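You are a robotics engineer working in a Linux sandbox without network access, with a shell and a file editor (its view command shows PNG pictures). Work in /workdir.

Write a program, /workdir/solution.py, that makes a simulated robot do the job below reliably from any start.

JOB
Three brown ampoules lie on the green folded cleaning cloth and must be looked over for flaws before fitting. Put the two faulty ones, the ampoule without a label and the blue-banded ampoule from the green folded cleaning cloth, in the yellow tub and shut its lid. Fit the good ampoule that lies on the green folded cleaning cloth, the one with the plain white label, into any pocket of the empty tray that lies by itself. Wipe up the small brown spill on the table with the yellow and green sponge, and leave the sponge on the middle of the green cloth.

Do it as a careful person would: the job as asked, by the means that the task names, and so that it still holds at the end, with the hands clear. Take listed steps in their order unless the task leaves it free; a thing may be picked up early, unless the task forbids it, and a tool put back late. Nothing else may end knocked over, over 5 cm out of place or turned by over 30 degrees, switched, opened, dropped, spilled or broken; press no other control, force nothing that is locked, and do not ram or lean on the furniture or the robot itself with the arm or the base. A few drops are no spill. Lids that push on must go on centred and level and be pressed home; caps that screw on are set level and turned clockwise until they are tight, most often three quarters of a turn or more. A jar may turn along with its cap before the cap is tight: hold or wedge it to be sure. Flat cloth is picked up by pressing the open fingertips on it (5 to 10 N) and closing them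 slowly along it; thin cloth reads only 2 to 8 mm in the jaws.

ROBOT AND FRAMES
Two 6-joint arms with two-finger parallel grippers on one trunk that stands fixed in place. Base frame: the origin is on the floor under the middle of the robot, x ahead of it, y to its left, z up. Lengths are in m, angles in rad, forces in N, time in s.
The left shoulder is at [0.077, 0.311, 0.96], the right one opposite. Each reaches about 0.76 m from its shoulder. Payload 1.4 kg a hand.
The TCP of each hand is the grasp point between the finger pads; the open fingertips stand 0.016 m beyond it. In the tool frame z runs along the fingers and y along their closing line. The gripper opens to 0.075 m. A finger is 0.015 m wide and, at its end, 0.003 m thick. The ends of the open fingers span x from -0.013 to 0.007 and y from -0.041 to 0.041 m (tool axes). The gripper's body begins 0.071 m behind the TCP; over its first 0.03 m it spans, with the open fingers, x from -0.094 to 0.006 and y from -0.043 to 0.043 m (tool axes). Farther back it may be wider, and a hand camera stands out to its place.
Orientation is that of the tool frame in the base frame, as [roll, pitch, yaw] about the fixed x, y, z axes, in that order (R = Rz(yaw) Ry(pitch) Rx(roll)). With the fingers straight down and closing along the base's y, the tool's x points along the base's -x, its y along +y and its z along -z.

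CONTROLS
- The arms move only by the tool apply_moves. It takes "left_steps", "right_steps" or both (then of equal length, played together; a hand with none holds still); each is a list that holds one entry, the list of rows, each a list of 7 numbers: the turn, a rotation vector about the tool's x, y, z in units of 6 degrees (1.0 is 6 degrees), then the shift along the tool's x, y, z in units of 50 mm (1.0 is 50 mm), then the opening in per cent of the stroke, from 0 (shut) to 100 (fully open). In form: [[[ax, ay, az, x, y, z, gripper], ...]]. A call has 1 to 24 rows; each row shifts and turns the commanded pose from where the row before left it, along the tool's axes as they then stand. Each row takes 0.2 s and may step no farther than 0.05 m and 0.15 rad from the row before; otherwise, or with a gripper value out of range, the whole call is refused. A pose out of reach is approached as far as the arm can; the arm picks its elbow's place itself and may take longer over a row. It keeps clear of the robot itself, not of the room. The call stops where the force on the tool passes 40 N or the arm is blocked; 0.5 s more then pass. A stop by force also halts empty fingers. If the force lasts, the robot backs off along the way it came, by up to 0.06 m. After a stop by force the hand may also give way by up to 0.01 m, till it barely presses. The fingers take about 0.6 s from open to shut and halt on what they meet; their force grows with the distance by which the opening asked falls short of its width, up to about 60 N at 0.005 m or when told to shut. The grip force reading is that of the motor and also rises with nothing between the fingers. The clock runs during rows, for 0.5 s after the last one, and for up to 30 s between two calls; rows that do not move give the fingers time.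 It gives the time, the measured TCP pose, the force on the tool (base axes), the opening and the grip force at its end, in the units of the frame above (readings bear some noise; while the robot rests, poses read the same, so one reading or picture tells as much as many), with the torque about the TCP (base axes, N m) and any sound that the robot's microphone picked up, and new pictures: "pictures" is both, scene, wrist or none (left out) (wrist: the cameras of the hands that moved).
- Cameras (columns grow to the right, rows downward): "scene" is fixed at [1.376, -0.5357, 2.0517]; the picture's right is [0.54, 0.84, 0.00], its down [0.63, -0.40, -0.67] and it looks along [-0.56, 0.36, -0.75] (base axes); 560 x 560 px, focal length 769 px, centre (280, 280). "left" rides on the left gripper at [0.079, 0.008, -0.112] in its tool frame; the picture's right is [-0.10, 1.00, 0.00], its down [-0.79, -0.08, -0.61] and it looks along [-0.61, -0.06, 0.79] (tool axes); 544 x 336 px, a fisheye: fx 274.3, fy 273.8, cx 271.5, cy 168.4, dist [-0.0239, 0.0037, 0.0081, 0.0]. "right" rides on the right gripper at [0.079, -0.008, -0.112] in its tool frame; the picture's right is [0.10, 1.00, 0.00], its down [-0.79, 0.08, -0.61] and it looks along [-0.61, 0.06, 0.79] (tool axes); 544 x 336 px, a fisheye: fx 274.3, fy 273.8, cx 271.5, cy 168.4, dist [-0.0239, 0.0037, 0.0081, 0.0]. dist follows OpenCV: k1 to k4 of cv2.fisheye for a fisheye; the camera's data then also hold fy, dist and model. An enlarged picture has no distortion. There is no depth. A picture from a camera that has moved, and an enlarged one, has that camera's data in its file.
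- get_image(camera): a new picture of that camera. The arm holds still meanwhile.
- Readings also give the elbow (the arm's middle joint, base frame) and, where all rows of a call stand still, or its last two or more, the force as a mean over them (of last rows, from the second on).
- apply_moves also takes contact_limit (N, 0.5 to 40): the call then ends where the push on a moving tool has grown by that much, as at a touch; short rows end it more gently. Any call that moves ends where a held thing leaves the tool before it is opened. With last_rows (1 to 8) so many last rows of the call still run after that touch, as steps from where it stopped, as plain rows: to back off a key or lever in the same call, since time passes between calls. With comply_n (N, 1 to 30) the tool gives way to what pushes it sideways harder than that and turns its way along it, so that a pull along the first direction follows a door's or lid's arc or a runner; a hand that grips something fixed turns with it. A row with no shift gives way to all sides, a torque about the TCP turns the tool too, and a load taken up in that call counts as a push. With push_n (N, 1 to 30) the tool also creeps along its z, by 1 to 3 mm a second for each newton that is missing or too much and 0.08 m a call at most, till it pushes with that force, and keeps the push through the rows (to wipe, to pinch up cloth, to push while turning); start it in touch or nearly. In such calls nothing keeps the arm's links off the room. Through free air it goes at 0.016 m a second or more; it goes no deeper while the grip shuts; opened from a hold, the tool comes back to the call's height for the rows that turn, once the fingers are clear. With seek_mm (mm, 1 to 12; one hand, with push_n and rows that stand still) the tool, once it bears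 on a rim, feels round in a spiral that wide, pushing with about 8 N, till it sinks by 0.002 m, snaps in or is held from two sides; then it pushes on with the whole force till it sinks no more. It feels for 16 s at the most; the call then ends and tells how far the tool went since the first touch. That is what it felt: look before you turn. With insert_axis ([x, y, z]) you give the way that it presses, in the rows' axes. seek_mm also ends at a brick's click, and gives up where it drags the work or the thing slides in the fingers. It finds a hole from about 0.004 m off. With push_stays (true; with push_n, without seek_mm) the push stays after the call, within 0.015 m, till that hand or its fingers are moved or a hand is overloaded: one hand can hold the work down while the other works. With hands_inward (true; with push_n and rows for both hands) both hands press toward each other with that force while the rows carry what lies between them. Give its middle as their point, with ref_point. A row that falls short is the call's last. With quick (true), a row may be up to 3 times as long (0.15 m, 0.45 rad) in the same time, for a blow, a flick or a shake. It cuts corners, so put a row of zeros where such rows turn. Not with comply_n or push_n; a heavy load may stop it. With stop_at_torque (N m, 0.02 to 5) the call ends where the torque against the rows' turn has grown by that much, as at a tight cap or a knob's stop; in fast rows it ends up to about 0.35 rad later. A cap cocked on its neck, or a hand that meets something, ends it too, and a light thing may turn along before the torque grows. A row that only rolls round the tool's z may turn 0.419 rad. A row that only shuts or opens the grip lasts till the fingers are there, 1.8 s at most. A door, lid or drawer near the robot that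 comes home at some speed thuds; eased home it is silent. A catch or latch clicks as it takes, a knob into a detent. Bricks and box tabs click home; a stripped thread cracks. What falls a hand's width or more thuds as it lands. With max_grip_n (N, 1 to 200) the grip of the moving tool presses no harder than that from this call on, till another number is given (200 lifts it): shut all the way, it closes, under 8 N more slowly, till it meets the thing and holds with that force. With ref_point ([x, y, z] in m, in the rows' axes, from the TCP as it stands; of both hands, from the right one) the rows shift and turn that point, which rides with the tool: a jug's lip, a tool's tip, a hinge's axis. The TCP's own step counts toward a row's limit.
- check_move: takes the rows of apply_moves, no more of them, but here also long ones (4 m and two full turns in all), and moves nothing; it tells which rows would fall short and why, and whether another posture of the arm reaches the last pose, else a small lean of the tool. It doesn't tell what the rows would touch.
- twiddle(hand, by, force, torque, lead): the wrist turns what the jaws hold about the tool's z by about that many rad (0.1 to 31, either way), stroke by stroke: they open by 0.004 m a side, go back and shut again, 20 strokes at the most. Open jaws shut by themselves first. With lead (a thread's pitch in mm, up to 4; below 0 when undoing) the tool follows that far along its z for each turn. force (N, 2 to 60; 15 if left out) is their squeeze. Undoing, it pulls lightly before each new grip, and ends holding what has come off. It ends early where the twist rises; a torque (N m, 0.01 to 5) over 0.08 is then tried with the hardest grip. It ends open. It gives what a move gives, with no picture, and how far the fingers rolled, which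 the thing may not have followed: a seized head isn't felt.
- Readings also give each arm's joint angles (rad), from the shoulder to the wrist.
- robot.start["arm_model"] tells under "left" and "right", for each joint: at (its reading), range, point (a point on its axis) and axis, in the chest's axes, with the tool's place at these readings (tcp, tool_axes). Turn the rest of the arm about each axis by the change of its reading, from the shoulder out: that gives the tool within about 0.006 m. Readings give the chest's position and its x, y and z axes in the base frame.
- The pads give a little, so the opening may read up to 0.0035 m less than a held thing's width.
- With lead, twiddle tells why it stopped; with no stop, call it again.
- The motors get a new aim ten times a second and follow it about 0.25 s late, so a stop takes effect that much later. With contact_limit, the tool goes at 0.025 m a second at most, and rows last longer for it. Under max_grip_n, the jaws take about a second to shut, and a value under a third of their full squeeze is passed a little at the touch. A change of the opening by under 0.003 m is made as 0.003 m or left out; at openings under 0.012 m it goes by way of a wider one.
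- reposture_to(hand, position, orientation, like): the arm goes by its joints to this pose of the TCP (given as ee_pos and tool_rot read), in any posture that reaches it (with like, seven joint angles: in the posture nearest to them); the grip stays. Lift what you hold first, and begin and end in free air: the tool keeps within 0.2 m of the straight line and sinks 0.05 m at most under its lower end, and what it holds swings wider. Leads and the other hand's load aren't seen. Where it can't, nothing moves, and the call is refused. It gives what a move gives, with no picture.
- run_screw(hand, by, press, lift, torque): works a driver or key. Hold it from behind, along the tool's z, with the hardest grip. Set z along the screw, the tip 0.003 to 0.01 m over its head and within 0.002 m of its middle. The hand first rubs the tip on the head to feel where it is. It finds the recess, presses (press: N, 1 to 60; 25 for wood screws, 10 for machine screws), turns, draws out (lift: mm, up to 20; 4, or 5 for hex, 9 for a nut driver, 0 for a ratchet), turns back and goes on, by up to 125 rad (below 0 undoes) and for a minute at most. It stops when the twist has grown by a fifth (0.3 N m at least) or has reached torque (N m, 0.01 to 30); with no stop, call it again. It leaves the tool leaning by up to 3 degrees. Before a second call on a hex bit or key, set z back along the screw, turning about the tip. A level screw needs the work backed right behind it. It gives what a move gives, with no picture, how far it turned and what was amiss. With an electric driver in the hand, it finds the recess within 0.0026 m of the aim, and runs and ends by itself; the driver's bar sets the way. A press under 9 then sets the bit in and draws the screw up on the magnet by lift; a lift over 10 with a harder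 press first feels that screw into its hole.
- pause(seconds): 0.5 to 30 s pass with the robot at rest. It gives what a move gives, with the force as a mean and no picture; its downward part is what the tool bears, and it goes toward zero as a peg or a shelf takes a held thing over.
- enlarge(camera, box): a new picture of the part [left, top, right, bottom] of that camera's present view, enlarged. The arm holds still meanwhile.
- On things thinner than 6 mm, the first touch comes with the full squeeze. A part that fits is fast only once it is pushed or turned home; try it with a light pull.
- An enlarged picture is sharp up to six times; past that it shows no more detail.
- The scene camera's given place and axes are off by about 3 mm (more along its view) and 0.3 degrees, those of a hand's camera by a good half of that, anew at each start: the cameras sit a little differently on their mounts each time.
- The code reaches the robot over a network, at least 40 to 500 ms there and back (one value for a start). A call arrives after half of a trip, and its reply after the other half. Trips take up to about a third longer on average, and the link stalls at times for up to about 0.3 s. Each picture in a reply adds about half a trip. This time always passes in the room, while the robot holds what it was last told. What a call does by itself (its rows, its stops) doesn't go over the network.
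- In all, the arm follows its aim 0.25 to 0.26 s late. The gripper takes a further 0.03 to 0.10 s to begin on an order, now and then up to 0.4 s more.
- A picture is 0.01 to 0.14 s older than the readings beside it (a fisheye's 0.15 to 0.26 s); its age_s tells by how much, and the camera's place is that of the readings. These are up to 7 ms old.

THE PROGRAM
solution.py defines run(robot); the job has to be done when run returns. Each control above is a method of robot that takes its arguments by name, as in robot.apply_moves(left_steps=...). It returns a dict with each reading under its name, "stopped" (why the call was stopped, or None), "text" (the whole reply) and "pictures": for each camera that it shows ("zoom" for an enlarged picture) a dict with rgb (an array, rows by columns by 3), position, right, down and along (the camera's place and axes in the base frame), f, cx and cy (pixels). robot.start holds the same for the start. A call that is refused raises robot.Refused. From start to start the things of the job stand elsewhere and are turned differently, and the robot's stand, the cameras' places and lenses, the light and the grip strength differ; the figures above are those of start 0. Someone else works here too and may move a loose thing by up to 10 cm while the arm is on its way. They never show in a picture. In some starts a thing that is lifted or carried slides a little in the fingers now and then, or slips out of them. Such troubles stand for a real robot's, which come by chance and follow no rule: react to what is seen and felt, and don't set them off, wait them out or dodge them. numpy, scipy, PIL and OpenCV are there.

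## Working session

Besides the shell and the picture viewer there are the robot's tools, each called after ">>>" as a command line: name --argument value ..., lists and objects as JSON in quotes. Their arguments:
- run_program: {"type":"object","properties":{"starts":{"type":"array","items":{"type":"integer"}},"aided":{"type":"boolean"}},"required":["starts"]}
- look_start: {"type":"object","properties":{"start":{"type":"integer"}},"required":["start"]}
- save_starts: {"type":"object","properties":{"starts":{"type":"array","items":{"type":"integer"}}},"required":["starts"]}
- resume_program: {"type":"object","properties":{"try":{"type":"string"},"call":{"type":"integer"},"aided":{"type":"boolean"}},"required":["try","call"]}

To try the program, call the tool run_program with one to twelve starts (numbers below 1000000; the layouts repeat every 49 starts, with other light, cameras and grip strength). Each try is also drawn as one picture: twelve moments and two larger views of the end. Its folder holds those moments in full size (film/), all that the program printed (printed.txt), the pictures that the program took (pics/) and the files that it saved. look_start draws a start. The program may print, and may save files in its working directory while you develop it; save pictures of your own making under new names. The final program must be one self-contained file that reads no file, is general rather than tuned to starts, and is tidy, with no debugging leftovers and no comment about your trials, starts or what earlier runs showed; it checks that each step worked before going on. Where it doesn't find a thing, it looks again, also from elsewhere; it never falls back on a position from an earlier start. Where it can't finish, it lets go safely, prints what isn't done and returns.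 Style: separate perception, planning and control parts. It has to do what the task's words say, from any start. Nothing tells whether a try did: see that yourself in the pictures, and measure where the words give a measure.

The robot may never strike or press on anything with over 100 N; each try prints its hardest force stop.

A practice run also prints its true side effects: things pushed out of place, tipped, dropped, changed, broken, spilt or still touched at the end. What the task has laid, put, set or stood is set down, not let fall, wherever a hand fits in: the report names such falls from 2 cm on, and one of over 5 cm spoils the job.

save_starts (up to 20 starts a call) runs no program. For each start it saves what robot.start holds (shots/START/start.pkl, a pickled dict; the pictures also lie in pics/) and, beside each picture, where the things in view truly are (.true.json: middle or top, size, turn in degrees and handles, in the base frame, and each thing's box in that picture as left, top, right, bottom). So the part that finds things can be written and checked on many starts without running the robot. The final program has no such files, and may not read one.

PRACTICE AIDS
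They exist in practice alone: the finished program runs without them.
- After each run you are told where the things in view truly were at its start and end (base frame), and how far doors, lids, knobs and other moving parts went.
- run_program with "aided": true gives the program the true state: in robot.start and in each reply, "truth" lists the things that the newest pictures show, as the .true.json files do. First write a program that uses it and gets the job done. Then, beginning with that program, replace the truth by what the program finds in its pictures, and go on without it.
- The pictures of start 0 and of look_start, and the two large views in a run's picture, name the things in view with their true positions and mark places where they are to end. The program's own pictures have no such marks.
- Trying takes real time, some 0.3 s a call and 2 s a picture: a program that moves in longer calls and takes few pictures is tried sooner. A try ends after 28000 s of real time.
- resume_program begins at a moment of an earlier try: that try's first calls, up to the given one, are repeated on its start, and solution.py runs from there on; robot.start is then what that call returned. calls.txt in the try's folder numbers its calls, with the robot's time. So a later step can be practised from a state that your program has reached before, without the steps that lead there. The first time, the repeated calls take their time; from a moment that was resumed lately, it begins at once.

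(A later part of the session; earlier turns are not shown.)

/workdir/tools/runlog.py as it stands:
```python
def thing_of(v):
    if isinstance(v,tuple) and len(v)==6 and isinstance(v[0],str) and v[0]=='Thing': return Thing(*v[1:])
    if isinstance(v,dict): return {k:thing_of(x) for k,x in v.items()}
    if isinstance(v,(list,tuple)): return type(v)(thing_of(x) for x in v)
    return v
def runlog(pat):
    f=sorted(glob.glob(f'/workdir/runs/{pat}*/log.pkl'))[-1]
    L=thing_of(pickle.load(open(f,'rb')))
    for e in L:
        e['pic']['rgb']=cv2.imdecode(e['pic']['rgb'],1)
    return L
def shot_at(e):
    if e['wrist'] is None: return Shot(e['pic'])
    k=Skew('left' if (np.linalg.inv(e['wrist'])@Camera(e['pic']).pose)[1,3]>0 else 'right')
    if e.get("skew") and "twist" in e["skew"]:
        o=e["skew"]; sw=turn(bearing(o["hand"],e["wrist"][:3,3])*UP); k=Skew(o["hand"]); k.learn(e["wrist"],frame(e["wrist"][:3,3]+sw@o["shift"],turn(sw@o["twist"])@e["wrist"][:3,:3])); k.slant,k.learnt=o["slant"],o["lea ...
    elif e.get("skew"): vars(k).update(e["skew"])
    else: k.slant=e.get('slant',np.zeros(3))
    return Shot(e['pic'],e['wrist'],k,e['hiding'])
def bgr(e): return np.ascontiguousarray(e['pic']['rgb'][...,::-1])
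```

```bash
cd /workdir && cat src/d_finding.py
```

```text
# =============================================================================
# Perception: finding things in a picture and fitting their outlines
# =============================================================================

WORK_AREA = np.array([[0.20, -0.56], [0.80, 0.42]])
NEAR_AREA = np.array([[0.20, -0.45], [0.62, 0.42]])      # where low work within easy reach lies
SYMMETRY = {"cloth": np.pi / 2, "sponge": np.pi, "tray": np.pi, "spill": 0.0, "tub": 2 * np.pi, "ampoule": 2 * np.pi}
SURE_MATCH = {"cloth": 0.6, "sponge": 0.65, "tray": 0.6, "spill": 0.5, "tub": 0.45}
SURE_AMPOULE = {"cloth": 0.55, "table": 0.65, "plastic": 0.5}      # by the ground that it lies on
RIM_SWELL = 0.025       # the glass's glow makes an ampoule look this much nearer than it is
SPONGE_COLOURS = {"table": "green", "cloth": "scourer"}
AMPOULE_COLOURS = {"cloth": ("on cloth", "green", "not green"),      # ground: inside, around, within the outline
                   "table": ("not wood", "wood", "not wood"), "plastic": ("glass", "not glass", "glass")}


def patches_of(thing):
    """What a thing looks like from afar: (colour, weight, points on one level)."""
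    if thing.kind == "cloth":
        return [("green", 1, sheet_of(CLOTH_HALF, CLOTH_HEIGHT, 0.005, 0.008)),
                ("not green", 0.4, rim_of(CLOTH_HALF, CLOTH_HEIGHT / 2, 0.003, 0.012))]
    if thing.kind == "sponge":
        top = SPONGE_COLOURS[thing.ground]
        return [(top, 1, sheet_of(SPONGE_HALF, SPONGE_HEIGHT, 0.003, 0.003)),
                ("not " + top, 1, rim_of(SPONGE_HALF, SPONGE_HEIGHT - 0.003, 0.003, 0.008))]
    if thing.kind == "tray":
        return [("plastic", 1, sheet_of(TRAY_HALF, TRAY_HEIGHT, 0.003, 0.003)),
                ("wood", 1, rim_of(TRAY_HALF, TRAY_HEIGHT, 0.003, 0.009))]
    if thing.kind == "spill":
        ring = heading(np.arange(48) * np.pi / 24)
        return [("tea", 1, np.vstack([ring * r for r in (0.004, 0.009, 0.014)])), ("wood", 0.6, ring * 0.034)]
    if thing.kind == "tub":
        across = span(0.005 - LID_HALF_WIDTH, LID_HALF_WIDTH - 0.005, 0.003)
        lid = [carry(lid_frame(thing.lid), lattice([out], across, [0.002])) for out in (0.02, 0.05, 0.08)]
        return ([("tub", 1, rim_of(TUB_HALF, z, 0.003, -0.005)) for z in (0.006, 0.045, 0.089)]
                + [("lid", 0.5, row) for row in lid])
    inside, around, _ = AMPOULE_COLOURS[thing.ground]
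    body = lattice(span(-0.023, 0.002, 0.001), span(-0.0035, 0.0035, 0.001), [0])
    if inside == "glass":
        body = body[(np.abs(body[:, 0] + 0.011) > 0.0095) & (np.abs(body[:, 1]) < 0.003)]      # leaves out the label
    beside = np.vstack([lattice(span(-0.024, 0.002, 0.001), [-0.0085, 0.0085], [0]),
                        lattice(span(0.008, 0.026, 0.001), [-0.0055, 0.0055], [0]),
                        lattice([-0.033, 0.030], span(-0.005, 0.005, 0.001), [0])])
    head = lattice(span(0.008, 0.022, 0.001), [-0.001, 0, 0.001], [0])
    return [(inside, 1, body), (inside, 0.6, head), (around, 1.6, beside)]


def parts_of(thing):
    """A thing's convex parts that have a sharp outline: (colour, corners in the base frame)."""
    parts = []
    if thing.kind == "sponge":
        half = SPONGE_HALF * np.add(thing.swell, 1)
        parts = [(SPONGE_COLOURS[thing.ground], block(half, SPONGE_HEIGHT - 0.006, SPONGE_HEIGHT, 0.005))]
    elif thing.kind == "tray":
        parts = [("pale", block(TRAY_HALF, TRAY_HEIGHT - TRAY_SKIRT, TRAY_HEIGHT))]
    elif thing.kind == "tub":
        parts = [("mustard", block(TUB_HALF, 0.0, TUB_HEIGHT)), ("white", lid_corners(thing.lid))]
    elif thing.kind == "ampoule":
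        body = AMPOULE_FOOT if thing.ground == "plastic" else AMPOULE_BODY
        glow = [0, 0.0008 * (thing.ground == "table")]         # the glass's rim looks like the wood
        parts = [(AMPOULE_COLOURS[thing.ground][2], revolved(profile - glow)) for profile in (body, AMPOULE_HEAD)]
    return [(colour, carry(thing.pose, corners)) for colour, corners in parts]


def search(shot, thing, reach=None, count=1, allowed=None):
    """The best matches, as (score, thing), within `reach` of where `thing` lay or else anywhere.

    `allowed(places)` tells where it can lie at all.
    """
    cell = 0.0012 if thing.kind == "ampoule" else 0.003
    low, high = NEAR_AREA if thing.kind in ("cloth", "tray", "spill") else WORK_AREA
    if reach is not None:
        low, high = np.clip([thing.position[:2] - reach, thing.position[:2] + reach], low, high)
    patches = patches_of(thing)
    pad = int(max(np.linalg.norm(points[:, :2], axis=1).max() for _, _, points in patches) / cell) + 2
    axes = [np.arange(a - pad * cell, b + (pad + 1) * cell, cell) for a, b in zip(low, high)]
    grid = np.stack(np.meshgrid(*axes, indexing="ij"), axis=-1)
    views = [shot.top_view(2 * shot.colours[colour] - 1, grid, thing.position[2] + points[0, 2])
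             for colour, _, points in patches]
    total, period = sum(weight for _, weight, _ in patches), SYMMETRY[thing.kind]
    best, best_yaw = np.full(grid.shape[:2], -1.0), np.zeros(grid.shape[:2])
    for yaw in thing.yaw + (wrap(np.arange(0, period - 0.01, np.pi / 24), period) if period else np.zeros(1)):
        score = 0
        for view, (_, weight, points) in zip(views, patches):
            kernel = np.zeros((2 * pad + 1,) * 2, np.float32)
            np.add.at(kernel, tuple(pad + np.round(points @ turn(yaw * UP)[:2].T / cell).astype(int).T), 1)
            score = score + cv2.filter2D(view, -1, kernel * (weight / total / max(len(points), 1)), borderType=0)
        if thing.kind == "tub" and reach:       # with its lid down it looks much the same from all sides
            score = score - min(0.3 * abs(yaw - thing.yaw), 0.12 + 0.02 * abs(yaw - thing.yaw))
        best_yaw[score > best] = yaw
        best = np.maximum(best, score)
    best[np.any((grid < low - cell) | (grid > high + cell), axis=-1)] = -1
    if allowed:
        best[~allowed(grid)] = -1
    found = []
    for _ in range(count):
        index = np.unravel_index(best.argmax(), best.shape)
        position, yaw = np.append(grid[index], thing.position[2]), best_yaw[index]
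        found.append((best[index], replace(thing, position=position, yaw=yaw)))
        best[np.all(np.abs((grid - grid[index]) @ turn(yaw * UP)[:2, :2]) < (0.045, 0.009), axis=-1)] = -1
    return found


def silhouette(camera, pose, corners, count):
    """Samples along a convex part's silhouette: weights on its corners, pixels and outward normals."""
    hull = cv2.convexHull(camera.project(corners, pose).astype(np.float32), returnPoints=False).ravel()
    after = np.roll(hull, -1)
    ends = np.cumsum(np.linalg.norm(corners[after] - corners[hull], axis=1))
    along = np.interp((np.arange(count) + 0.5) / count * ends[-1], np.append(0, ends), np.arange(len(hull) + 1))
    edge, share = along.astype(int), along % 1
    weights = np.zeros((count, len(corners)))
    weights[np.arange(count), hull[edge]] += 1 - share
    weights[np.arange(count), after[edge]] += share
    points = weights @ corners
    pixels = camera.project(points, pose)
    tangent = unit(camera.project(points + 1e-4 * unit(corners[after[edge]] - corners[hull[edge]]), pose) - pixels)
    return weights, pixels, tangent[:, ::-1] * [1, -1]


def find_edges(shot, colour, pixels, normals, reach):
    """Along each normal, within `reach` pixels: where the colour ends, how clearly, and whether it is in view."""
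    offsets = np.arange(-int(reach) - 5, int(reach) + 6, dtype=float)
    track = pixels[:, None] + offsets[:, None] * normals[:, None]
    seen = sample(shot.clear, track) > 0.99
    step = ndimage.correlate1d(sample(shot.colours[colour], track), np.array([1, 1, 1, 0, 0, 0, -1, -1, -1]) / 3)
    step *= ndimage.minimum_filter1d(seen, 7) & (np.abs(offsets) <= reach)
    peak = np.argmax(step * np.exp(-0.5 * (offsets / (reach + 1)) ** 2), axis=1)
    change = np.linalg.norm(np.gradient(sample(shot.tones, track), axis=1) * [1.5, 1.0, 0.3], axis=-1)
    pull = change ** 4 * (np.abs(offsets - offsets[peak, None]) <= 2) + 1e-12 * (offsets == offsets[peak, None])
    return pull @ offsets / pull.sum(axis=1), step[np.arange(len(peak)), peak], seen[:, len(offsets) // 2]


def overlapped(outlines, normals):
    """For all samples on convex outlines: whether they lie within another outline, which may hide them."""
    beyond = np.einsum("nk,pmk->npm", outlines.reshape(-1, 2), normals) - np.sum(outlines * normals, axis=-1)
    within = beyond.max(axis=-1) < 1.5
    within[np.arange(len(within)), np.repeat(np.arange(len(outlines)), outlines.shape[1])] = False
    return within.any(axis=1)


def fit_outline(shot, scene, spread, reaches, expected=0.0, count=110):
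    """Fit parameters so that the silhouettes lie on the picture's edges.

    `scene(parameters)` gives the camera's pose and the convex parts; the parameters start at zero and
    should lie within `spread` of `expected`. `reaches` (m) are the ever narrower bands searched for edges.
    Returns the parameters and, for each part, the share of its visible outline that the picture confirms.
    """
    camera, spread, values = shot.camera, np.asarray(spread), np.zeros(len(spread))
    for reach in (*reaches, reaches[-1]):
        pose, parts = scene(values)
        scale = camera.focal[0] / np.linalg.norm(parts[0][1].mean(axis=0) - pose[:3, 3])
        band = max(reach * scale, 2.0)
        weights, outlines, edges = [], [], []
        for colour, corners in parts:
            mix, pixels, normals = silhouette(camera, pose, corners, count)
            offset, strength, seen = find_edges(shot, colour, pixels, normals, band)
            weights.append(mix)
            outlines.append(pixels)
            edges.append((normals, np.sum(pixels * normals, axis=1) + offset, strength, seen))
        normals, target, strength, seen = (np.concatenate(column) for column in zip(*edges))

        def misfit(trial):
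            trial_pose, trial_parts = scene(trial)
            points = np.vstack([mix @ corners for mix, (_, corners) in zip(weights, trial_parts)])
            return np.sum(camera.project(points, trial_pose) * normals, axis=1) - target

        for _ in range(4):
            error = misfit(values)
            slope = np.column_stack([misfit(values + 1e-3 * row) - error for row in np.diag(spread)]) / 1e-3
            trust = 0.25 * ramp(strength, 0.25, 0.6) / (1 + (error / (0.35 * band)) ** 2) ** 2
            trust *= min(1.0, (reaches[-1] * scale + 2) / band) ** 2
            values = values - spread * np.linalg.solve(slope.T @ (trust[:, None] * slope) + np.eye(len(spread)),
                                                       slope.T @ (trust * error) + (values - expected) / spread)
    confirmed = (strength > 0.3) & (np.abs(misfit(values)) < 0.6 * band)
    seen &= confirmed | ~overlapped(np.array(outlines), normals.reshape(-1, count, 2))
    confirmed, seen = (flags.reshape(-1, count).sum(axis=1) for flags in (confirmed, seen))
    return values, confirmed / np.maximum(seen, 0.4 * count)


def refine(shot, things):
    """Fit things that lie level, and with them the slant of the hand that took the picture.

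    Returns the fitted things, for each how well the picture confirms its parts, and the slant.
    """
    def moved(values):
        return [replace(thing, position=thing.position + [x, y, 0], yaw=thing.yaw + yaw, lid=thing.lid + shape[0],
                        swell=np.multiply(shape, 1.0 if thing.ground == "cloth" else 0.15))
                for thing, (x, y, yaw, *shape) in zip(things, values[3:].reshape(-1, 5))]

    def scene(values):
        return shot.pose_with(shot.slant + values[:3]), [part for thing in moved(values) for part in parts_of(thing)]

    expected = np.append(-shot.slant, np.zeros(5 * len(things)))
    reaches = (0.012, 0.008, 0.004, 0.002, 0.0012)
    if things[0].kind == "ampoule":
        reaches = (0.003, 0.002, 0.001, 0.0006) if things[0].ground == "cloth" else (0.003, 0.002, 0.0012)
    if any(thing.kind in ("tub", "tray") for thing in things):
        spread = [shot.tilt_doubt + 1e-5] * 2 + [0.004]
    elif things[0].kind == "sponge" or things[0].ground == "cloth":      # their outlines tell little of the tilt
        spread = [0.006, 0.006, 0.003]
    else:                                   # too faint an outline to tell the slant by
        spread, expected = [1e-5] * 3, 0.0
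    spread += [0.02, 0.02, 0.2, 0.1, 0.1] * len(things)
    values, confirmed = fit_outline(shot, scene, spread, reaches, expected)
    ends = np.cumsum([len(parts_of(thing)) for thing in things])
    return moved(values), np.split(confirmed, ends[:-1]), shot.slant + values[:3]


def confirmation(shot, thing):
    """How well the picture confirms each part of a thing, once it is fitted."""
    return refine(shot, [thing])[1][0]


def track_tub(shot, tub):
    """The tub as a picture from close above shows it, and the hand's slant; None if it is not about there."""
    shifts = [np.zeros(3), *(0.012 * heading(np.arange(6) * np.pi / 3))]
    fits = [refine(shot, [replace(tub, position=tub.position + shift)]) for shift in shifts]
    (fitted,), (shares,), slant = max(fits, key=lambda fit: fit[1][0].sum())
    there = shares.mean() > 0.33 and np.linalg.norm(fitted.position - tub.position) < 0.025
    return replace(fitted, lid=tub.lid) if there else None, slant


def lid_angle(shot, tub):
    """The opening at which the lid of a located tub covers the most white and the least else."""
    evidence = (2 * shot.colours["white"] - 1) * shot.clear
    face = (0.1 * shot.camera.focal[0] / np.linalg.norm(tub.position + 0.1 * UP - shot.camera.pose[:3, 3])) ** 2

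    def score(angle):
        outline = shot.camera.project(carry(tub.pose, lid_corners(angle))).round().astype(np.int32)
        covered = cv2.fillConvexPoly(np.zeros_like(evidence), cv2.convexHull(outline), 1)
        return np.sum(evidence * covered) / face - 0.04 * abs(angle - tub.lid)

    return max(np.radians(np.arange(0, 126, 4)), key=score)


def read_label(shot, ampoule):
    """'bare', 'blue' or 'plain', from the colours along the side of the body that faces the camera."""
    facing = unit((shot.camera.pose[:3, 3] - ampoule.position) @ ampoule.pose[:3, :3] * [0, 1, 1])
    around = turn(span(-0.9, 0.9, 0.1)[:, None] * [1, 0, 0]) @ facing * AMPOULE_RADIUS
    along = span(-0.024, -0.004, 0.0004)
    pixels = shot.camera.project(carry(ampoule.pose, along[:, None, None] * [1, 0, 0] + around))
    band = ndimage.uniform_filter1d(sample(shot.colours["blue"], pixels).mean(axis=1), 4).max()
    paper = sample(shot.colours["paper"], pixels)[along > -0.015].mean()
    return "blue" if band > 0.4 else "plain" if paper > 0.45 else "bare"


def fit_ampoule(shot, lens, guess, play, parts):
    """Fit a labelled ampoule by two parts, foot and head. `lens` (the camera's pose) and `guess` share their axes.

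    `play` tells how far the guess may be off along x, y and z and about y. Returns the pose and its quality.
    """
    def moved(pose, values):
        return frame(pose[:3, 3] + values[..., :3], turn(values[..., 3:] * [0, 1, 0]) @ pose[:3, :3])

    trials = moved(guess, lattice(*(span(-most, most, step) for most, step in zip(play, (0.001, 0.001, 0.0015, 0.075)))))
    score = 0
    for (colour, corners), weight in zip(parts, (1.0, 0.8)):
        mix, _, normals = silhouette(shot.camera, lens, carry(guess, corners), 32)
        pixels = shot.camera.project(carry(trials, mix @ corners), lens)
        for side in (1, -1):
            shown = sample(shot.colours[colour], pixels - side * 0.006 * shot.camera.focal[0] * normals)
            score = score + side * weight * shown.mean(axis=1)
    best = trials[np.argmax(score)]

    def scene(values):
        return lens, [(colour, carry(moved(best, values), corners)) for colour, corners in parts]

    values, confirmed = fit_outline(shot, scene, np.clip(play, 1e-5, [0.003, 0.002, 0.003, 0.1]), (0.0015, 0.001, 0.0005))
    return moved(best, values), confirmed.mean()


def fit_held(shot, held):
    """The pose, in the tool's axes, of the ampoule between the fingers, and the fit's quality."""
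    parts = [("amber", revolved(AMPOULE_FOOT)), ("dark", revolved(AMPOULE_HEAD))]
    pose, quality = fit_ampoule(shot, shot.mount, held, (0.012, 0.002, 0.006, 0.45), parts)
    ray, former = pose[:3, 3] - shot.mount[:3, 3], held[:3, 3] - shot.mount[:3, 3]
    depth = (np.linalg.norm(ray) * (1 + RIM_SWELL) + former @ unit(ray)) / 2       # one picture tells depth poorly
    return frame(shot.mount[:3, 3] + depth * unit(ray), pose[:3, :3]), quality


def lies_seated(shot, tray, pocket):
    """Whether the picture shows an ampoule that lies flat in this pocket of the tray."""
    foot = revolved(AMPOULE_FOOT)
    parts = [("amber", foot[foot[:, 2] > -0.0015]), ("amber", revolved(AMPOULE_HEAD))]      # the tray hides the underside
    lens, seat = np.linalg.inv(tray.pose) @ shot.camera.pose, frame([0, pocket, SEATED_HEIGHT])
    pose, quality = fit_ampoule(shot, lens, seat, (0.015, 0.004, 0.0, 0.25), parts)
    along, across, slope = pose[0, 3], pose[1, 3] - pocket, np.degrees(pose[2, 0])
    return quality > 0.35 and -0.002 < along < 0.0033 and abs(across) < 0.002 and -5.5 < slope < 2.7
```

```bash
cd /workdir && ls -d */ | head -20; ls runs 2>/dev/null | tail -8; cat tools/tr.sh; cat tools/show.py; cat /tmp/multi.py; cat tools/lib.py; cat tools/debug.py
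```

```text
pics/
runs/
shots/
src/
start0/
tools/
view/
032_start723451
032_start734512
033_start1001
033_start1002
033_start1003
033_start1004
033_start1005
033_start1006
#!/bin/sh
# tools/tr.sh RUN from to
grep -v "refine\|^\[...\]     go [LR] tip\[260" /workdir/runs/$1/debug.txt | awk -v a=$2 -v b=$3 '{n=substr($0,2,index($0,"]")-2)+0} n>=a && n<=b' | sed 's/  */ /g; s/-> None//; s/observe_ampoules/amp/' | cut -c1-${4:-170}
import sys; exec(open('/workdir/tools/lib.py').read())
L=runlog(sys.argv[1]); idx=eval(sys.argv[2]); cols=int(sys.argv[3]) if len(sys.argv)>3 else 3; sc=float(sys.argv[4]) if len(sys.argv)>4 else 1
ims=[]
for i in idx:
    e=L[i]; im=bgr(e)
    if len(sys.argv)>5:
        s=shot_at(e)
        for things,(fitted,q,sl) in e.get('fits',[]):
            im=draw(s,im[...,::-1],[p for t in fitted for p in parts_of(t)],s.pose_with(sl))
    ims.append(im)
sheet(ims,cols,'/tmp/v.png',sc,[f"#{i} {L[i]['tag']}" for i in idx])
exec(open('/workdir/tools/lib.py').read())
# multi.py cols height run:idx ...
cols,h=int(sys.argv[1]),int(sys.argv[2]); ims=[]; logs={}
for a in sys.argv[3:]:
    r,i=a.split(':'); logs[r]=logs.get(r) or runlog(r); im=bgr(logs[r][int(i)])
    im=cv2.resize(im,None,fx=h/im.shape[0],fy=h/im.shape[0],interpolation=cv2.INTER_AREA); cv2.putText(im,a[-9:],(3,15),0,0.5,(0,0,255),2); ims.append(im)
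rows=[np.hstack(ims[i:i+cols]) for i in range(0,len(ims),cols)]; w=max(r.shape[1] for r in rows)
cv2.imwrite('/tmp/v.png',np.vstack([np.pad(r,((0,0),(0,w-r.shape[1]),(0,0))) for r in rows]))
import glob,pickle,json,sys
sys.path.insert(0,'/workdir/tools')
for f in sorted(glob.glob('/workdir/src/*.py')): exec(compile(open(f).read(),f,'exec'))
from sheet import sheet
from layouts import layout,from_truth
np.set_printoptions(precision=4,suppress=True,linewidth=170)
def start(i): return pickle.load(open(f'/workdir/shots/{i}/start.pkl','rb'))
exec(open('/workdir/tools/vis.py').read())
exec(open('/workdir/tools/runlog.py').read())
def tru(e,key):
    return [((np.array(t['centre'])*1000).round().astype(int).tolist(), t.get('yaw')) for t in (e['truth'] or []) if key in t['name'] and 'centre' in t and t['centre'][1]<0.5]
def true_sponge(e):
    t=[t for t in (e['truth'] or []) if t['name']=='sponge' and 'corners' in t]
    if not t: return None
    t=t[0]; c=np.array(t['corners'])[:,:2]; a,b=c[1]-c[0],c[2]-c[1]
    d=a if np.linalg.norm(a)>np.linalg.norm(b) else b
    z=t['centre'][2]-0.016
    return Thing('sponge',np.array([*t['centre'][:2],z]),np.arctan2(d[1],d[0]),ground='cloth' if z>0.735 else 'table')
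def cloth_cases():
    out=[]
    for r in ['018_start62','018_start72','018_start88','019_start111','019_start117','020_start91','020_start58','020_start55','020_start98','020_start166']:
        for i,e in enumerate(runlog(r)):
            t=true_sponge(e)
            if e['wrist'] is not None and t and abs(t.position[2]-0.74)<0.002 and any(u[0]=='sight' and 'sponge' in u[1][1] for u in e.get('uses',[])): out.append((r,i,e,t))
    return out


# ---- development wrapper (never part of the final file)
import functools, pickle, time as _time, traceback
np.set_printoptions(precision=4, suppress=True, linewidth=170)
LOG = []; STATE = {'tag': '', 'truth': None, 'calls': 0}
_DBG = open('debug.txt', 'w')
def dbg(*a): print(f"[{STATE['calls']:3d}]", *a, file=_DBG, flush=True)
_call = Link.call
def call(self, name, **kw):
    r = _call(self, name, **kw); STATE['calls'] += 1
    if r.get('truth'): STATE['truth'] = r['truth']
    extra = [l[:140] for l in r['text'].split('\n') if 'heard' in l or 'out of reach' in l]
    o = tuple(round(r.get(h + '_opening', 0), 3) for h in HANDS)
    if name == 'apply_moves' and STATE.get('o') and max(abs(a - b) for a, b in zip(o, STATE['o'])) > 0.0015 and len(next(iter(kw.values()))[0]) > 1: dbg('   opening', o)
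    if 'left_opening' in r: STATE['o'] = o
    if r.get('stopped') or extra: dbg('   !', r.get('stopped') or '', extra)
    return r
Link.call = call
_shot = Shot.__init__
def shot_init(self, picture, reading=None, skew=None, hiding=()):
    self.index = len(LOG)
    p = dict(picture); p['rgb'] = cv2.imencode('.png', picture['rgb'])[1]
    LOG.append(dict(tag=STATE['tag'], pic=p, wrist=reading, hiding=hiding, truth=STATE['truth'], call=STATE['calls'], skew=skew and dict(vars(skew))))
    _shot(self, picture, reading, skew, hiding)
Shot.__init__ = shot_init
def fmt(v):
    if isinstance(v, Thing): return f"{v.kind}{(v.position*1000).round().astype(int).tolist()} y{np.degrees(v.yaw):.0f}" + (f" lid{np.degrees(v.lid):.0f}" if v.kind == 'tub' else '')
    if isinstance(v, Arm): return v.hand[0].upper()
    if isinstance(v, Shot): return f"#{v.index}"
    if isinstance(v, Plan): return f"Plan({v.cost:.1f})"
    if isinstance(v, np.ndarray) and v.shape == (4, 4): return f"tip{(tip_of(v)*1000).round().astype(int).tolist()} t{np.degrees(np.arccos(np.clip(-v[2,2],-1,1))):.0f}"
    if isinstance(v, np.ndarray): return str((v*1000).round(1).tolist()) if v.size < 5 else 'arr'
    if isinstance(v, dict): return '{' + ', '.join(fmt(x) for x in v.values()) + '}'
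    if isinstance(v, (list, tuple)): return '(' + ', '.join(fmt(x) for x in v) + ')'
    if isinstance(v, (float, np.floating)): return f"{v:.3g}"
    if callable(v) or isinstance(v, (World, Worker, Planner)): return ''
    return str(v)
def trace(owner, name, enter=False, args=True, after=None):
    f = getattr(owner, name) if owner else globals()[name]
    @functools.wraps(f)
    def g(*a, **k):
        text = name + ' ' + (' '.join(filter(None, map(fmt, a))) if args else ' '.join(fmt(x) for x in a if isinstance(x, (Shot, Arm, str))))
        if enter: STATE['tag'] = name; dbg('>', text)
        if a and isinstance(a[0], Shot) or len(a) > 1 and isinstance(a[1], Shot):
            LOG[next(x for x in a if isinstance(x, Shot)).index].setdefault('uses', []).append((name, [dict(x.things) if isinstance(x, World) else x for x in a if not isinstance(x, Shot)]))
        r = f(*a, **k)
        if not enter: dbg('   ', text, '->', fmt(r), after(*a) if after else '')
        return r
    if owner: setattr(owner, name, g)
    else: globals()[name] = g
for n in ('take_stock', 'discard', 'shut_lid', 'push_lid', 'fit_good_ampoule', 'check_seat', 'wipe', 'rest_sponge', 'pick', 'lay', 'lay_aside', 'drag_sponge', 'inspect', 'find_ampoule', 'survey', 'recover'):
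    if hasattr(Job, n): trace(Job, n, True)
def true_seat(job, arm=None):
    T = STATE['truth'] or []; am = [t for t in T if t['name'] == 'ampoule' and t['centre'][0] < 0.62]; tr = [t for t in T if t['name'] == 'empty ampoule tray' and 'centre' in t and t['centre'][2] < 0.726]
    s = ''
    if arm:
        est = carry(np.linalg.inv(job.things['tray'].pose), (arm.pose @ arm.load[2])[:3, 3]); h = arm.load[2]
        s = f"est {fmt(est)} held {fmt(h[:3,3])} {np.degrees(np.arctan2(-h[2,0],-h[0,0])):.0f}"
    if am and tr:
        true = np.subtract(am[0]['centre'], [*tr[0]['centre'][:2], 0.72]) @ turn(np.radians(tr[0]['yaw'] + 90) * UP)
        s += f" TRUE {fmt(true)} tray {fmt(np.array(tr[0]['centre'][:2]))}" + (f" ERR {fmt(true - est)}" if arm else '')
    return s
trace(Skew, 'learn', args=False, after=lambda s, *a: s.hand + str((1000 * s.offsets).round())); trace(Job, 'sight_heel', after=true_seat); trace(Job, 'tub_is_below'); trace(Job, 'sponge_shift'); trace(Job, 'go', after=lambda job, arm, goal: fmt(tip_of(arm.pose) - tip_of(goal)))
trace(Arm, 'lower', after=lambda arm, *a: fmt(arm.pose) + f" F{arm.link.reading[arm.hand+'_wrist_force']}"); trace(Arm, 'grip', after=lambda arm, *a: f'{arm.opening} {fmt(arm.pose)}')
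trace(World, 'sight', args=False); trace(World, 'observe_ampoules', args=False, after=lambda w, *a: fmt({k: v for k, v in w.things.items() if v.kind == 'ampoule'}))
_refine = refine
def refine(shot, things):
    r = _refine(shot, things); LOG[shot.index].setdefault('fits', []).append((things, r)); dbg('      refine', fmt(shot), [t.kind for t in things], [x.round(2).tolist() for x in r[1]], fmt(r[2])); return r
trace(None, 'spill_left', args=False); trace(None, 'lies_seated', args=False, after=lambda *a: true_seat(None)); trace(None, 'fit_ampoule', args=False) if 0 else None
_print = print
def print(*a, **k):
    _print(*a, **k)
    if 'file' not in k:
        dbg('PRINT', *a)
        if any(isinstance(x, Exception) and not isinstance(x, Trouble) for x in a): _print(traceback.format_exc())
def MAIN(job): job.run()
def run(robot):
    t0 = _time.time()
    try: MAIN(Job(robot))
    finally:
        dbg('cpu', _time.process_time(), 'wall', _time.time() - t0)
        def plain(v):
            if isinstance(v, Thing): return ('Thing', v.kind, v.position, v.yaw, v.lid, v.ground)
            if isinstance(v, dict): return {k: plain(x) for k, x in v.items()}
            if isinstance(v, (list, tuple)): return type(v)(plain(x) for x in v)
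            return v
        pickle.dump(plain(LOG), open('log.pkl', 'wb'))
```

```bash
cd /workdir && ls runs/033_start1001; cat runs/033_start1001/printed.txt; grep -n "SLIP sponge" runs/033_start100[134]/debug.txt
```

```text
calls.txt
debug.txt
film
film.png
log.pkl
pics
printed.txt
solution.py
{np.str_('blue'): 11, 'plain': 8, 'sponge': 15}
done: find the things
done: put the ampoule without a label in the tub
SLIP blue tip[543, 96, 806] t27
  trouble: the ampoule slipped from the fingers
done: put the blue-banded ampoule in the tub
done: shut the tub's lid
SLIP plain tip[448, 54, 772] t11
  trouble: the ampoule slipped from the fingers
  trouble: the grip missed the ampoule
  trouble: no arm can take it there
  trouble: no arm can take it there
  trouble: no arm can take it there
NOT DONE: fit the good ampoule into the tray (no arm can take it there)
SLIP sponge tip[442, -270, 748] t36
  trouble: the sponge slipped from the fingers
  trouble: the sponge was not found
  trouble: the sponge was not found
  trouble: the sponge was not found
  trouble: the sponge was not found
NOT DONE: wipe up the spill (the sponge was not found)
  trouble: the sponge was not found
  trouble: the sponge was not found
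  trouble: the sponge was not found
  trouble: the right arm was stopped (stopped in row 9 (right hand): the held thing left the tool; the commanded pose is now the measured one)
  trouble: the sponge was not found
NOT DONE: leave the sponge on the middle of the cloth (the sponge was not found)
done: clear the hands
runs/033_start1001/debug.txt:323:[248] PRINT SLIP sponge tip[442, -270, 748] t36
runs/033_start1003/debug.txt:290:[241] PRINT SLIP sponge tip[455, -207, 776] t21
runs/033_start1004/debug.txt:272:[234] PRINT SLIP sponge tip[458, -304, 740] t36
```

```bash
cd /workdir && tools/tr.sh 033_start1001 225 290 | head -60; sed -n 240,262p runs/033_start1001/calls.txt | cut -c1-220; echo; tools/tr.sh 033_start1003 225 300 | head -70
```

```text
[226] sight #53 -> {spill[437, -210, 720] y0, tray[441, -37, 720] y-0} 
[226] > pick R sponge
[227] grip R 0.075  0.0749 tip[400, -221, 818] t8
[228] go R tip[571, -204, 781] t36  [4.5, 0.7, -0.5]
[230] sight #54 -> {tub[622, -61, 720] y-180 lid-1, sponge[596, -194, 720] y27} 
[233] sight #55 -> {tub[622, -61, 720] y-181 lid-2, sponge[594, -194, 720] y27} 
[233] sponge_shift R -> [-1.1, -0.0, 0.0] 
[243] lower R tip[586, -199, 731] t36 0.03 -> True tip[585, -199, 718] t36 F[-9.0, -2.4, 10.3]
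[245] grip R 0 9  0.0472 tip[581, -199, 721] t35
[247] go R tip[442, -272, 762] t36  [-0.6, 1.3, 1.5]
[248] opening (0.032, 0.075)
[248] PRINT SLIP sponge tip[442, -270, 748] t36
[249] PRINT trouble: the sponge slipped from the fingers
[249] > recover 
[251] > wipe 
[251] > inspect L cloth
[252] go R tip[250, -471, 991] t2  [-1.2, -1.1, 0.9]
[253] go L tip[436, 182, 878] t7  [5.7, -3.0, 1.3]
[255] sight #56 -> {cloth[497, 159, 720] y0, tray[447, -37, 720] y-0} 
[255] > inspect R sponge
[256] go L tip[267, 473, 996] t6  [2.4, -2.5, -5.5]
[257] go R tip[408, -275, 872] t7  [-2.7, 0.3, -6.0]
[259] sight #57 -> {tray[440, -39, 720] y-0} 
[260] sight #58 -> {cloth[495, 145, 720] y0} 
[260] sight #58 -> {tub[628, -53, 720] y-179 lid-0} 
[260] sight #58 -> {} 
[260] sight #58 -> {} 
[261] go R tip[401, -335, 929] t7  [-2.0, 1.7, 0.3]
[263] sight #59 -> {} 
[264] sight #60 -> {cloth[495, 145, 720] y0} 
[264] sight #60 -> {tub[628, -53, 720] y-179 lid-0} 
[264] sight #60 -> {tray[444, -19, 720] y-0} 
[264] sight #60 -> {} 
[265] go R tip[393, -217, 929] t7  [0.2, -0.1, 1.3]
[267] sight #61 -> {} 
[267] > survey (sponge)
[268] sight #62 -> {} 
[269] go R tip[355, -257, 943] t7  [-4.3, 0.8, -0.6]
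[271] sight #63 -> {} 
[272] go R tip[250, -471, 994] t3  [-1.3, 0.9, -1.1]
[273] go L tip[346, 153, 943] t7  [4.1, -2.5, 3.3]
[275] sight #64 -> {} 
[276] go L tip[267, 473, 996] t6  [0.8, -3.3, -4.3]
[277] go R tip[352, -113, 943] t7  [0.3, 2.7, 0.1]
[279] sight #65 -> {} 
[280] go R tip[464, -347, 943] t7  [-1.4, 0.2, -2.0]
[282] sight #66 -> {} 
[283] go R tip[250, -471, 994] t3  [-5.2, 3.5, -1.7]
[284] go L tip[441, 80, 914] t19  [1.9, -2.9, 4.1]
[286] sight #67 -> {} 
[287] go L tip[334, 286, 943] t7  [1.5, 0.3, 0.4]
[289] sight #68 -> {} 
[289] PRINT trouble: the sponge was not found
[289] > recover 
[290] > wipe 
[290] > inspect L cloth
240 393.5 s apply_moves
241 394.6 s apply_moves
242 395.6 s apply_moves
243 396.8 s apply_moves
244 398.3 s apply_moves
245 401.2 s apply_moves
246 402.9 s apply_moves
247 406.0 s apply_moves
248 407.7 s apply_moves
249 413.5 s apply_moves
250 415.9 s pause
251 417.5 s apply_moves
252 421.1 s apply_moves
253 424.8 s apply_moves
254 426.2 s pause
255 426.5 s get_image
256 430.7 s apply_moves
257 433.8 s apply_moves
258 435.1 s pause
259 435.5 s get_image
260 436.1 s get_image
261 439.5 s apply_moves
262 440.8 s pause

[227] sight #52 -> {tub[551, -19, 720] y7 lid-2, sponge[546, -203, 720] y-10} 
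[227] sponge_shift R -> [0.1, 0.5, 0.0] 
[237] lower R tip[546, -203, 731] t24 0.03 -> True tip[549, -202, 720] t25 F[3.8, 1.8, 6.0]
[239] grip R 0 9  0.0486 tip[546, -201, 724] t24
[241] opening (0.021, 0.075)
[241] PRINT SLIP sponge tip[455, -207, 776] t21
[242] PRINT trouble: the sponge slipped from the fingers
[242] > recover 
[243] > wipe 
[243] > inspect L cloth
[244] go R tip[258, -469, 981] t6  [0.3, -0.8, 3.6]
[245] go L tip[329, 187, 878] t7  [-3.0, -1.8, -0.9]
[247] sight #53 -> {cloth[391, 165, 720] y0, tray[343, -44, 720] y-1} 
[247] > inspect R sponge
[248] go L tip[269, 469, 988] t9  [-0.6, -0.1, 3.1]
[249] go R tip[406, -217, 872] t7  [1.6, 1.4, -2.8]
[251] sight #54 -> {tray[338, -39, 720] y-1, sponge[465, -215, 720] y2} 
[251] > inspect R spill
[252] go R tip[305, -216, 815] t7  [-3.0, 1.1, -1.0]
[254] sight #55 -> {spill[338, -204, 720] y0, tray[341, -40, 720] y-1} 
[254] > pick R sponge
[255] grip R 0.075  0.075 tip[302, -215, 815] t8
[256] go R tip[448, -216, 783] t30  [-1.5, -1.0, -2.4]
[258] sight #56 -> {tub[551, -21, 720] y6 lid-7, sponge[460, -215, 720] y2} 
[261] sight #57 -> {tub[551, -20, 720] y6 lid-7, sponge[460, -214, 720] y2} 
[261] sponge_shift R -> [-0.2, 0.7, 0.0] 
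[270] lower R tip[460, -214, 731] t30 0.03 -> True tip[460, -214, 720] t30 F[-5.2, -1.5, 12.5]
[272] grip R 0 9  0.0517 tip[459, -213, 723] t30
[273] opening (0.021, 0.049)
[274] go R tip[278, -192, 762] t30  [-3.2, -0.1, -2.0]
[285] lower R tip[278, -192, 739] t30 0.036 -> True tip[280, -191, 718] t31 F[-8.1, -5.4, 25.4]
[286] opening (0.021, 0.03)
[290] go R tip[349, -363, 821] t7  [1.8, 1.2, 0.7]
[292] spill_left #58 -> (0.000188, [334.6, -222.5, 720.0], True) 
[293] go R tip[388, -252, 762] t30  [-4.0, 1.6, -3.0]
```

View /workdir/runs/033_start1001/film.png

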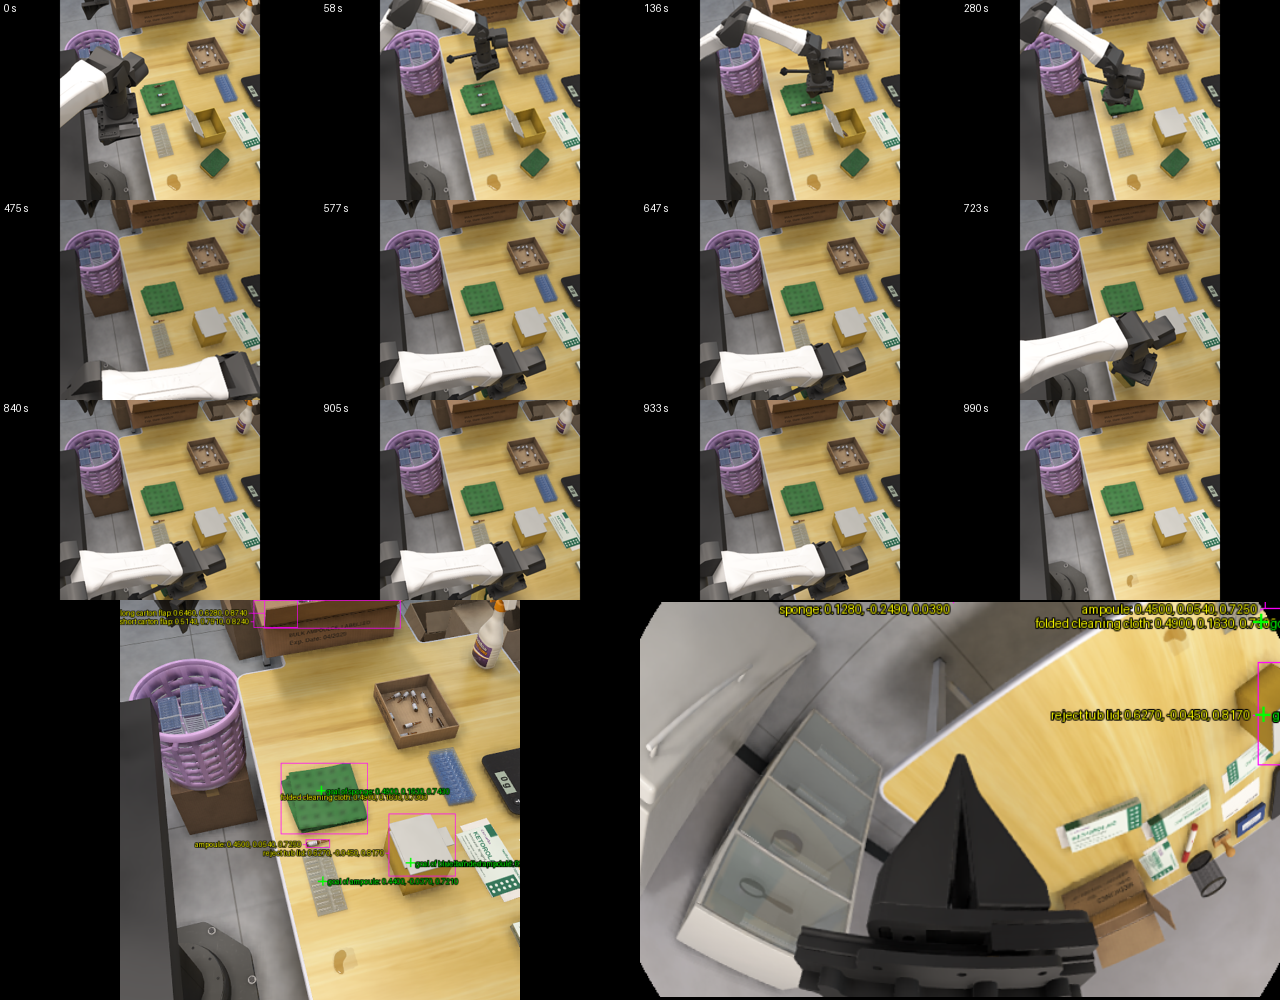

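```bash
cd /workdir && tools/tr.sh 033_start1003 290 345 | head -60; cat runs/033_start1003/printed.txt; echo; tools/tr.sh 033_start1004 60 300 | grep -v "go [LR]\|sight #" | head -90
```

```text
[290] go R tip[349, -363, 821] t7  [1.8, 1.2, 0.7]
[292] spill_left #58 -> (0.000188, [334.6, -222.5, 720.0], True) 
[293] go R tip[388, -252, 762] t30  [-4.0, 1.6, -3.0]
[304] lower R tip[388, -252, 739] t30 0.036 -> True tip[388, -251, 718] t31 F[-4.6, -0.9, 15.5]
[305] ! stopped in row 13 (right hand): the force on the tool passed its limit at 40 N (the readings are from after the stop); the commanded pose is now the measured one 
[305] PRINT trouble: the right arm was stopped (stopped in row 13 (right hand): the force on the tool passed its limit at 40 N (the readings are from after the stop); the
[305] > recover 
[307] > wipe 
[308] go R tip[388, -252, 762] t30  [-2.3, -0.5, -3.2]
[320] lower R tip[388, -252, 739] t30 0.036 -> True tip[388, -251, 718] t31 F[-2.9, -2.3, 15.3]
[325] go R tip[336, -382, 821] t7  [-0.7, -2.0, 0.9]
[327] spill_left #59 -> (0, [334.6, -222.5, 720.0], True) 
[327] PRINT done: wipe up the spill
[327] > rest_sponge 
[328] sight #60 -> {cloth[404, 169, 720] y0} 
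[328] sight #60 -> {tub[553, -15, 720] y7 lid1} 
[328] sight #60 -> {tray[342, -40, 720] y-1} 
[328] > lay R Plan(0.0)
[330] go R tip[391, 165, 782] t30  [-3.9, -0.6, -2.3]
[337] lower R tip[391, 165, 757] t30 0.033 -> True tip[391, 168, 750] t31 F[-7.9, -11.1, 4.8]
[339] grip R 0.075  0.075 tip[392, 168, 752] t31
[340] > inspect L sponge
[342] go R tip[258, -469, 983] t6  [2.0, -2.4, 0.1]
[343] go L tip[346, 186, 892] t7  [-1.9, -0.1, -3.1]
[345] sight #61 -> {cloth[389, 170, 720] y0, sponge[396, 166, 740] y61} 
[345] PRINT done: leave the sponge on the middle of the cloth
{np.str_('blue'): 3, 'plain': 7, 'sponge': 9}
done: find the things
done: put the ampoule without a label in the tub
SLIP blue tip[390, 167, 767] t6
  trouble: the ampoule slipped from the fingers
done: put the blue-banded ampoule in the tub
done: shut the tub's lid
SLIP plain tip[353, 75, 786] t3
  trouble: the ampoule slipped from the fingers
  trouble: no grasp on the ampoule is within reach
done: fit the good ampoule into the tray
SLIP sponge tip[455, -207, 776] t21
  trouble: the sponge slipped from the fingers
  trouble: the right arm was stopped (stopped in row 13 (right hand): the force on the tool passed its limit at 40 N (the readings are from after the stop); the commanded pose is now the measured one)
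done: wipe up the spill
done: leave the sponge on the middle of the cloth
done: clear the hands

[ 68] lower L tip[487, 131, 754] t6 0.033 -> True tip[491, 130, 738] t7 F[6.1, -3.0, 6.2]
[ 69] grip L 0 15  0.0095 tip[490, 136, 738] t7
[ 70] opening (0.021, 0.075)
[ 70] PRINT SLIP blue tip[487, 131, 766] t6
[ 71] PRINT trouble: the ampoule slipped from the fingers
[ 71] > recover 
[ 72] > discard blue
[ 72] > find_ampoule blue
[ 76] amp #17 blue -> True {ampoule[495, 73, 745] y-2, ampoule[491, 135, 745] y-1}
[ 76] > pick L blue
[ 77] grip L 0.032  0.032 tip[470, 139, 819] t7
[ 80] amp #18 blue -> True {ampoule[495, 73, 745] y-2, ampoule[490, 137, 745] y-1}
[ 89] lower L tip[481, 137, 754] t6 0.033 -> True tip[481, 136, 738] t6 F[-0.3, 0.2, 4.1]
[ 90] grip L 0 15  0.0099 tip[481, 140, 737] t6
[ 94] tub_is_below L -> True 
[ 97] grip L 0.019  0.0187 tip[669, -112, 817] t70
[ 99] PRINT done: put the blue-banded ampoule in the tub
[ 99] > shut_lid 
[ 99] > inspect R tub
[104] > push_lid R Plan(2.8) 1.05 0.009
[105] grip R 0 15  0.0 tip[563, -134, 922] t25
[110] > inspect R tub
[113] > push_lid R Plan(2.0) 0 0.009
[114] grip R 0 15  0.0 tip[568, -138, 922] t25
[117] ! ['heard: click']
[118] > inspect R tub
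[121] PRINT done: shut the tub's lid
[121] > fit_good_ampoule 
[121] > find_ampoule plain
[126] amp #24 plain -> True {ampoule[496, 73, 745] y-2}
[126] > inspect L tray
[129] > pick L plain
[130] grip L 0.032  0.0316 tip[408, -41, 812] t13
[133] amp #26 plain -> True {ampoule[495, 74, 745] y-1}
[141] lower L tip[492, 74, 754] t6 0.033 -> True tip[497, 69, 744] t7 F[0.9, -0.4, 0.5]
[142] grip L 0 15  0.0092 tip[498, 70, 741] t7
[148] sight_heel L -> [-16.7, -10.1, 28.3] est [4.2, -10.2, 41.0] held [0.1, -0.0, 13.4] -8
[151] opening (0.021, 0.0)
[151] PRINT SLIP plain tip[440, -79, 741] t30
[152] PRINT trouble: the ampoule slipped from the fingers
[152] > recover 
[154] > fit_good_ampoule 
[154] > find_ampoule plain
[160] amp #31 plain -> True {ampoule[442, -80, 727] y1}
[160] > inspect R tray
[163] > pick R plain
[164] grip R 0.021  0.0211 tip[411, -93, 813] t7
[169] amp #35 plain -> True {ampoule[447, -81, 727] y1}
[178] lower R tip[444, -81, 735] t6 0.033 -> True tip[445, -79, 725] t6 F[-5.3, -2.6, 4.1]
[180] grip R 0 15  0.0143 tip[445, -79, 728] t6
[181] grip R 0.021  0.0214 tip[445, -79, 728] t6
[183] grip R 0  0.0092 tip[444, -79, 732] t6
[189] sight_heel R -> [-21.5, -8.1, 23.0] est [-0.8, -8.0, 36.0] held [1.1, 1.1, 16.5] -6
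[193] sight_heel R -> [-22.2, -6.9, 12.2] est [-2.0, -6.9, 25.9] held [0.8, 1.1, 16.8] -7
[197] sight_heel R -> [-21.7, -6.4, 2.8] est [-1.5, -6.3, 16.5] held [0.1, 1.1, 17.6] -6
[198] grip R 0.021  0.0211 tip[441, -80, 738] t28
[202] lies_seated #44 -> True 
[202] PRINT done: fit the good ampoule into the tray
[202] > wipe 
[202] > inspect L cloth
[206] > inspect R sponge
[210] > inspect R spill
[213] > pick R sponge
[214] grip R 0.075  0.0748 tip[404, -254, 820] t8
[220] sponge_shift R -> [-0.2, -0.3, 0.0] 
[227] lower R tip[626, -316, 731] t36 0.03 -> True tip[627, -316, 725] t36 F[2.7, -1.8, 2.6]
[229] grip R 0 9  0.051 tip[627, -315, 732] t36
[234] opening (0.0, 0.075)
[234] PRINT SLIP sponge tip[458, -304, 740] t36
[235] PRINT trouble: the sponge slipped from the fingers
[235] > recover 
[236] > wipe 
[237] opening (0.0, 0.029)
[241] lower R tip[460, -303, 739] t36 0.036 -> True tip[462, -304, 738] t37 F[-5.2, 0.9, 9.1]
[248] spill_left #50 -> (0, [450.7, -242.6, 720.0], True) 
[248] PRINT done: wipe up the spill
[248] > rest_sponge 
[249] > lay R Plan(0.0)
[255] lower R tip[492, 122, 757] t36 0.033 -> True tip[484, 135, 766] t37 F[-8.3, -6.9, 7.6]
[257] grip R 0.075  0.0745 tip[475, 136, 760] t36
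[258] > inspect L sponge
[263] PRINT done: leave the sponge on the middle of the cloth
[264] PRINT done: clear the hands
[264] cpu 29.83556032 wall 1196.5226781368256
```

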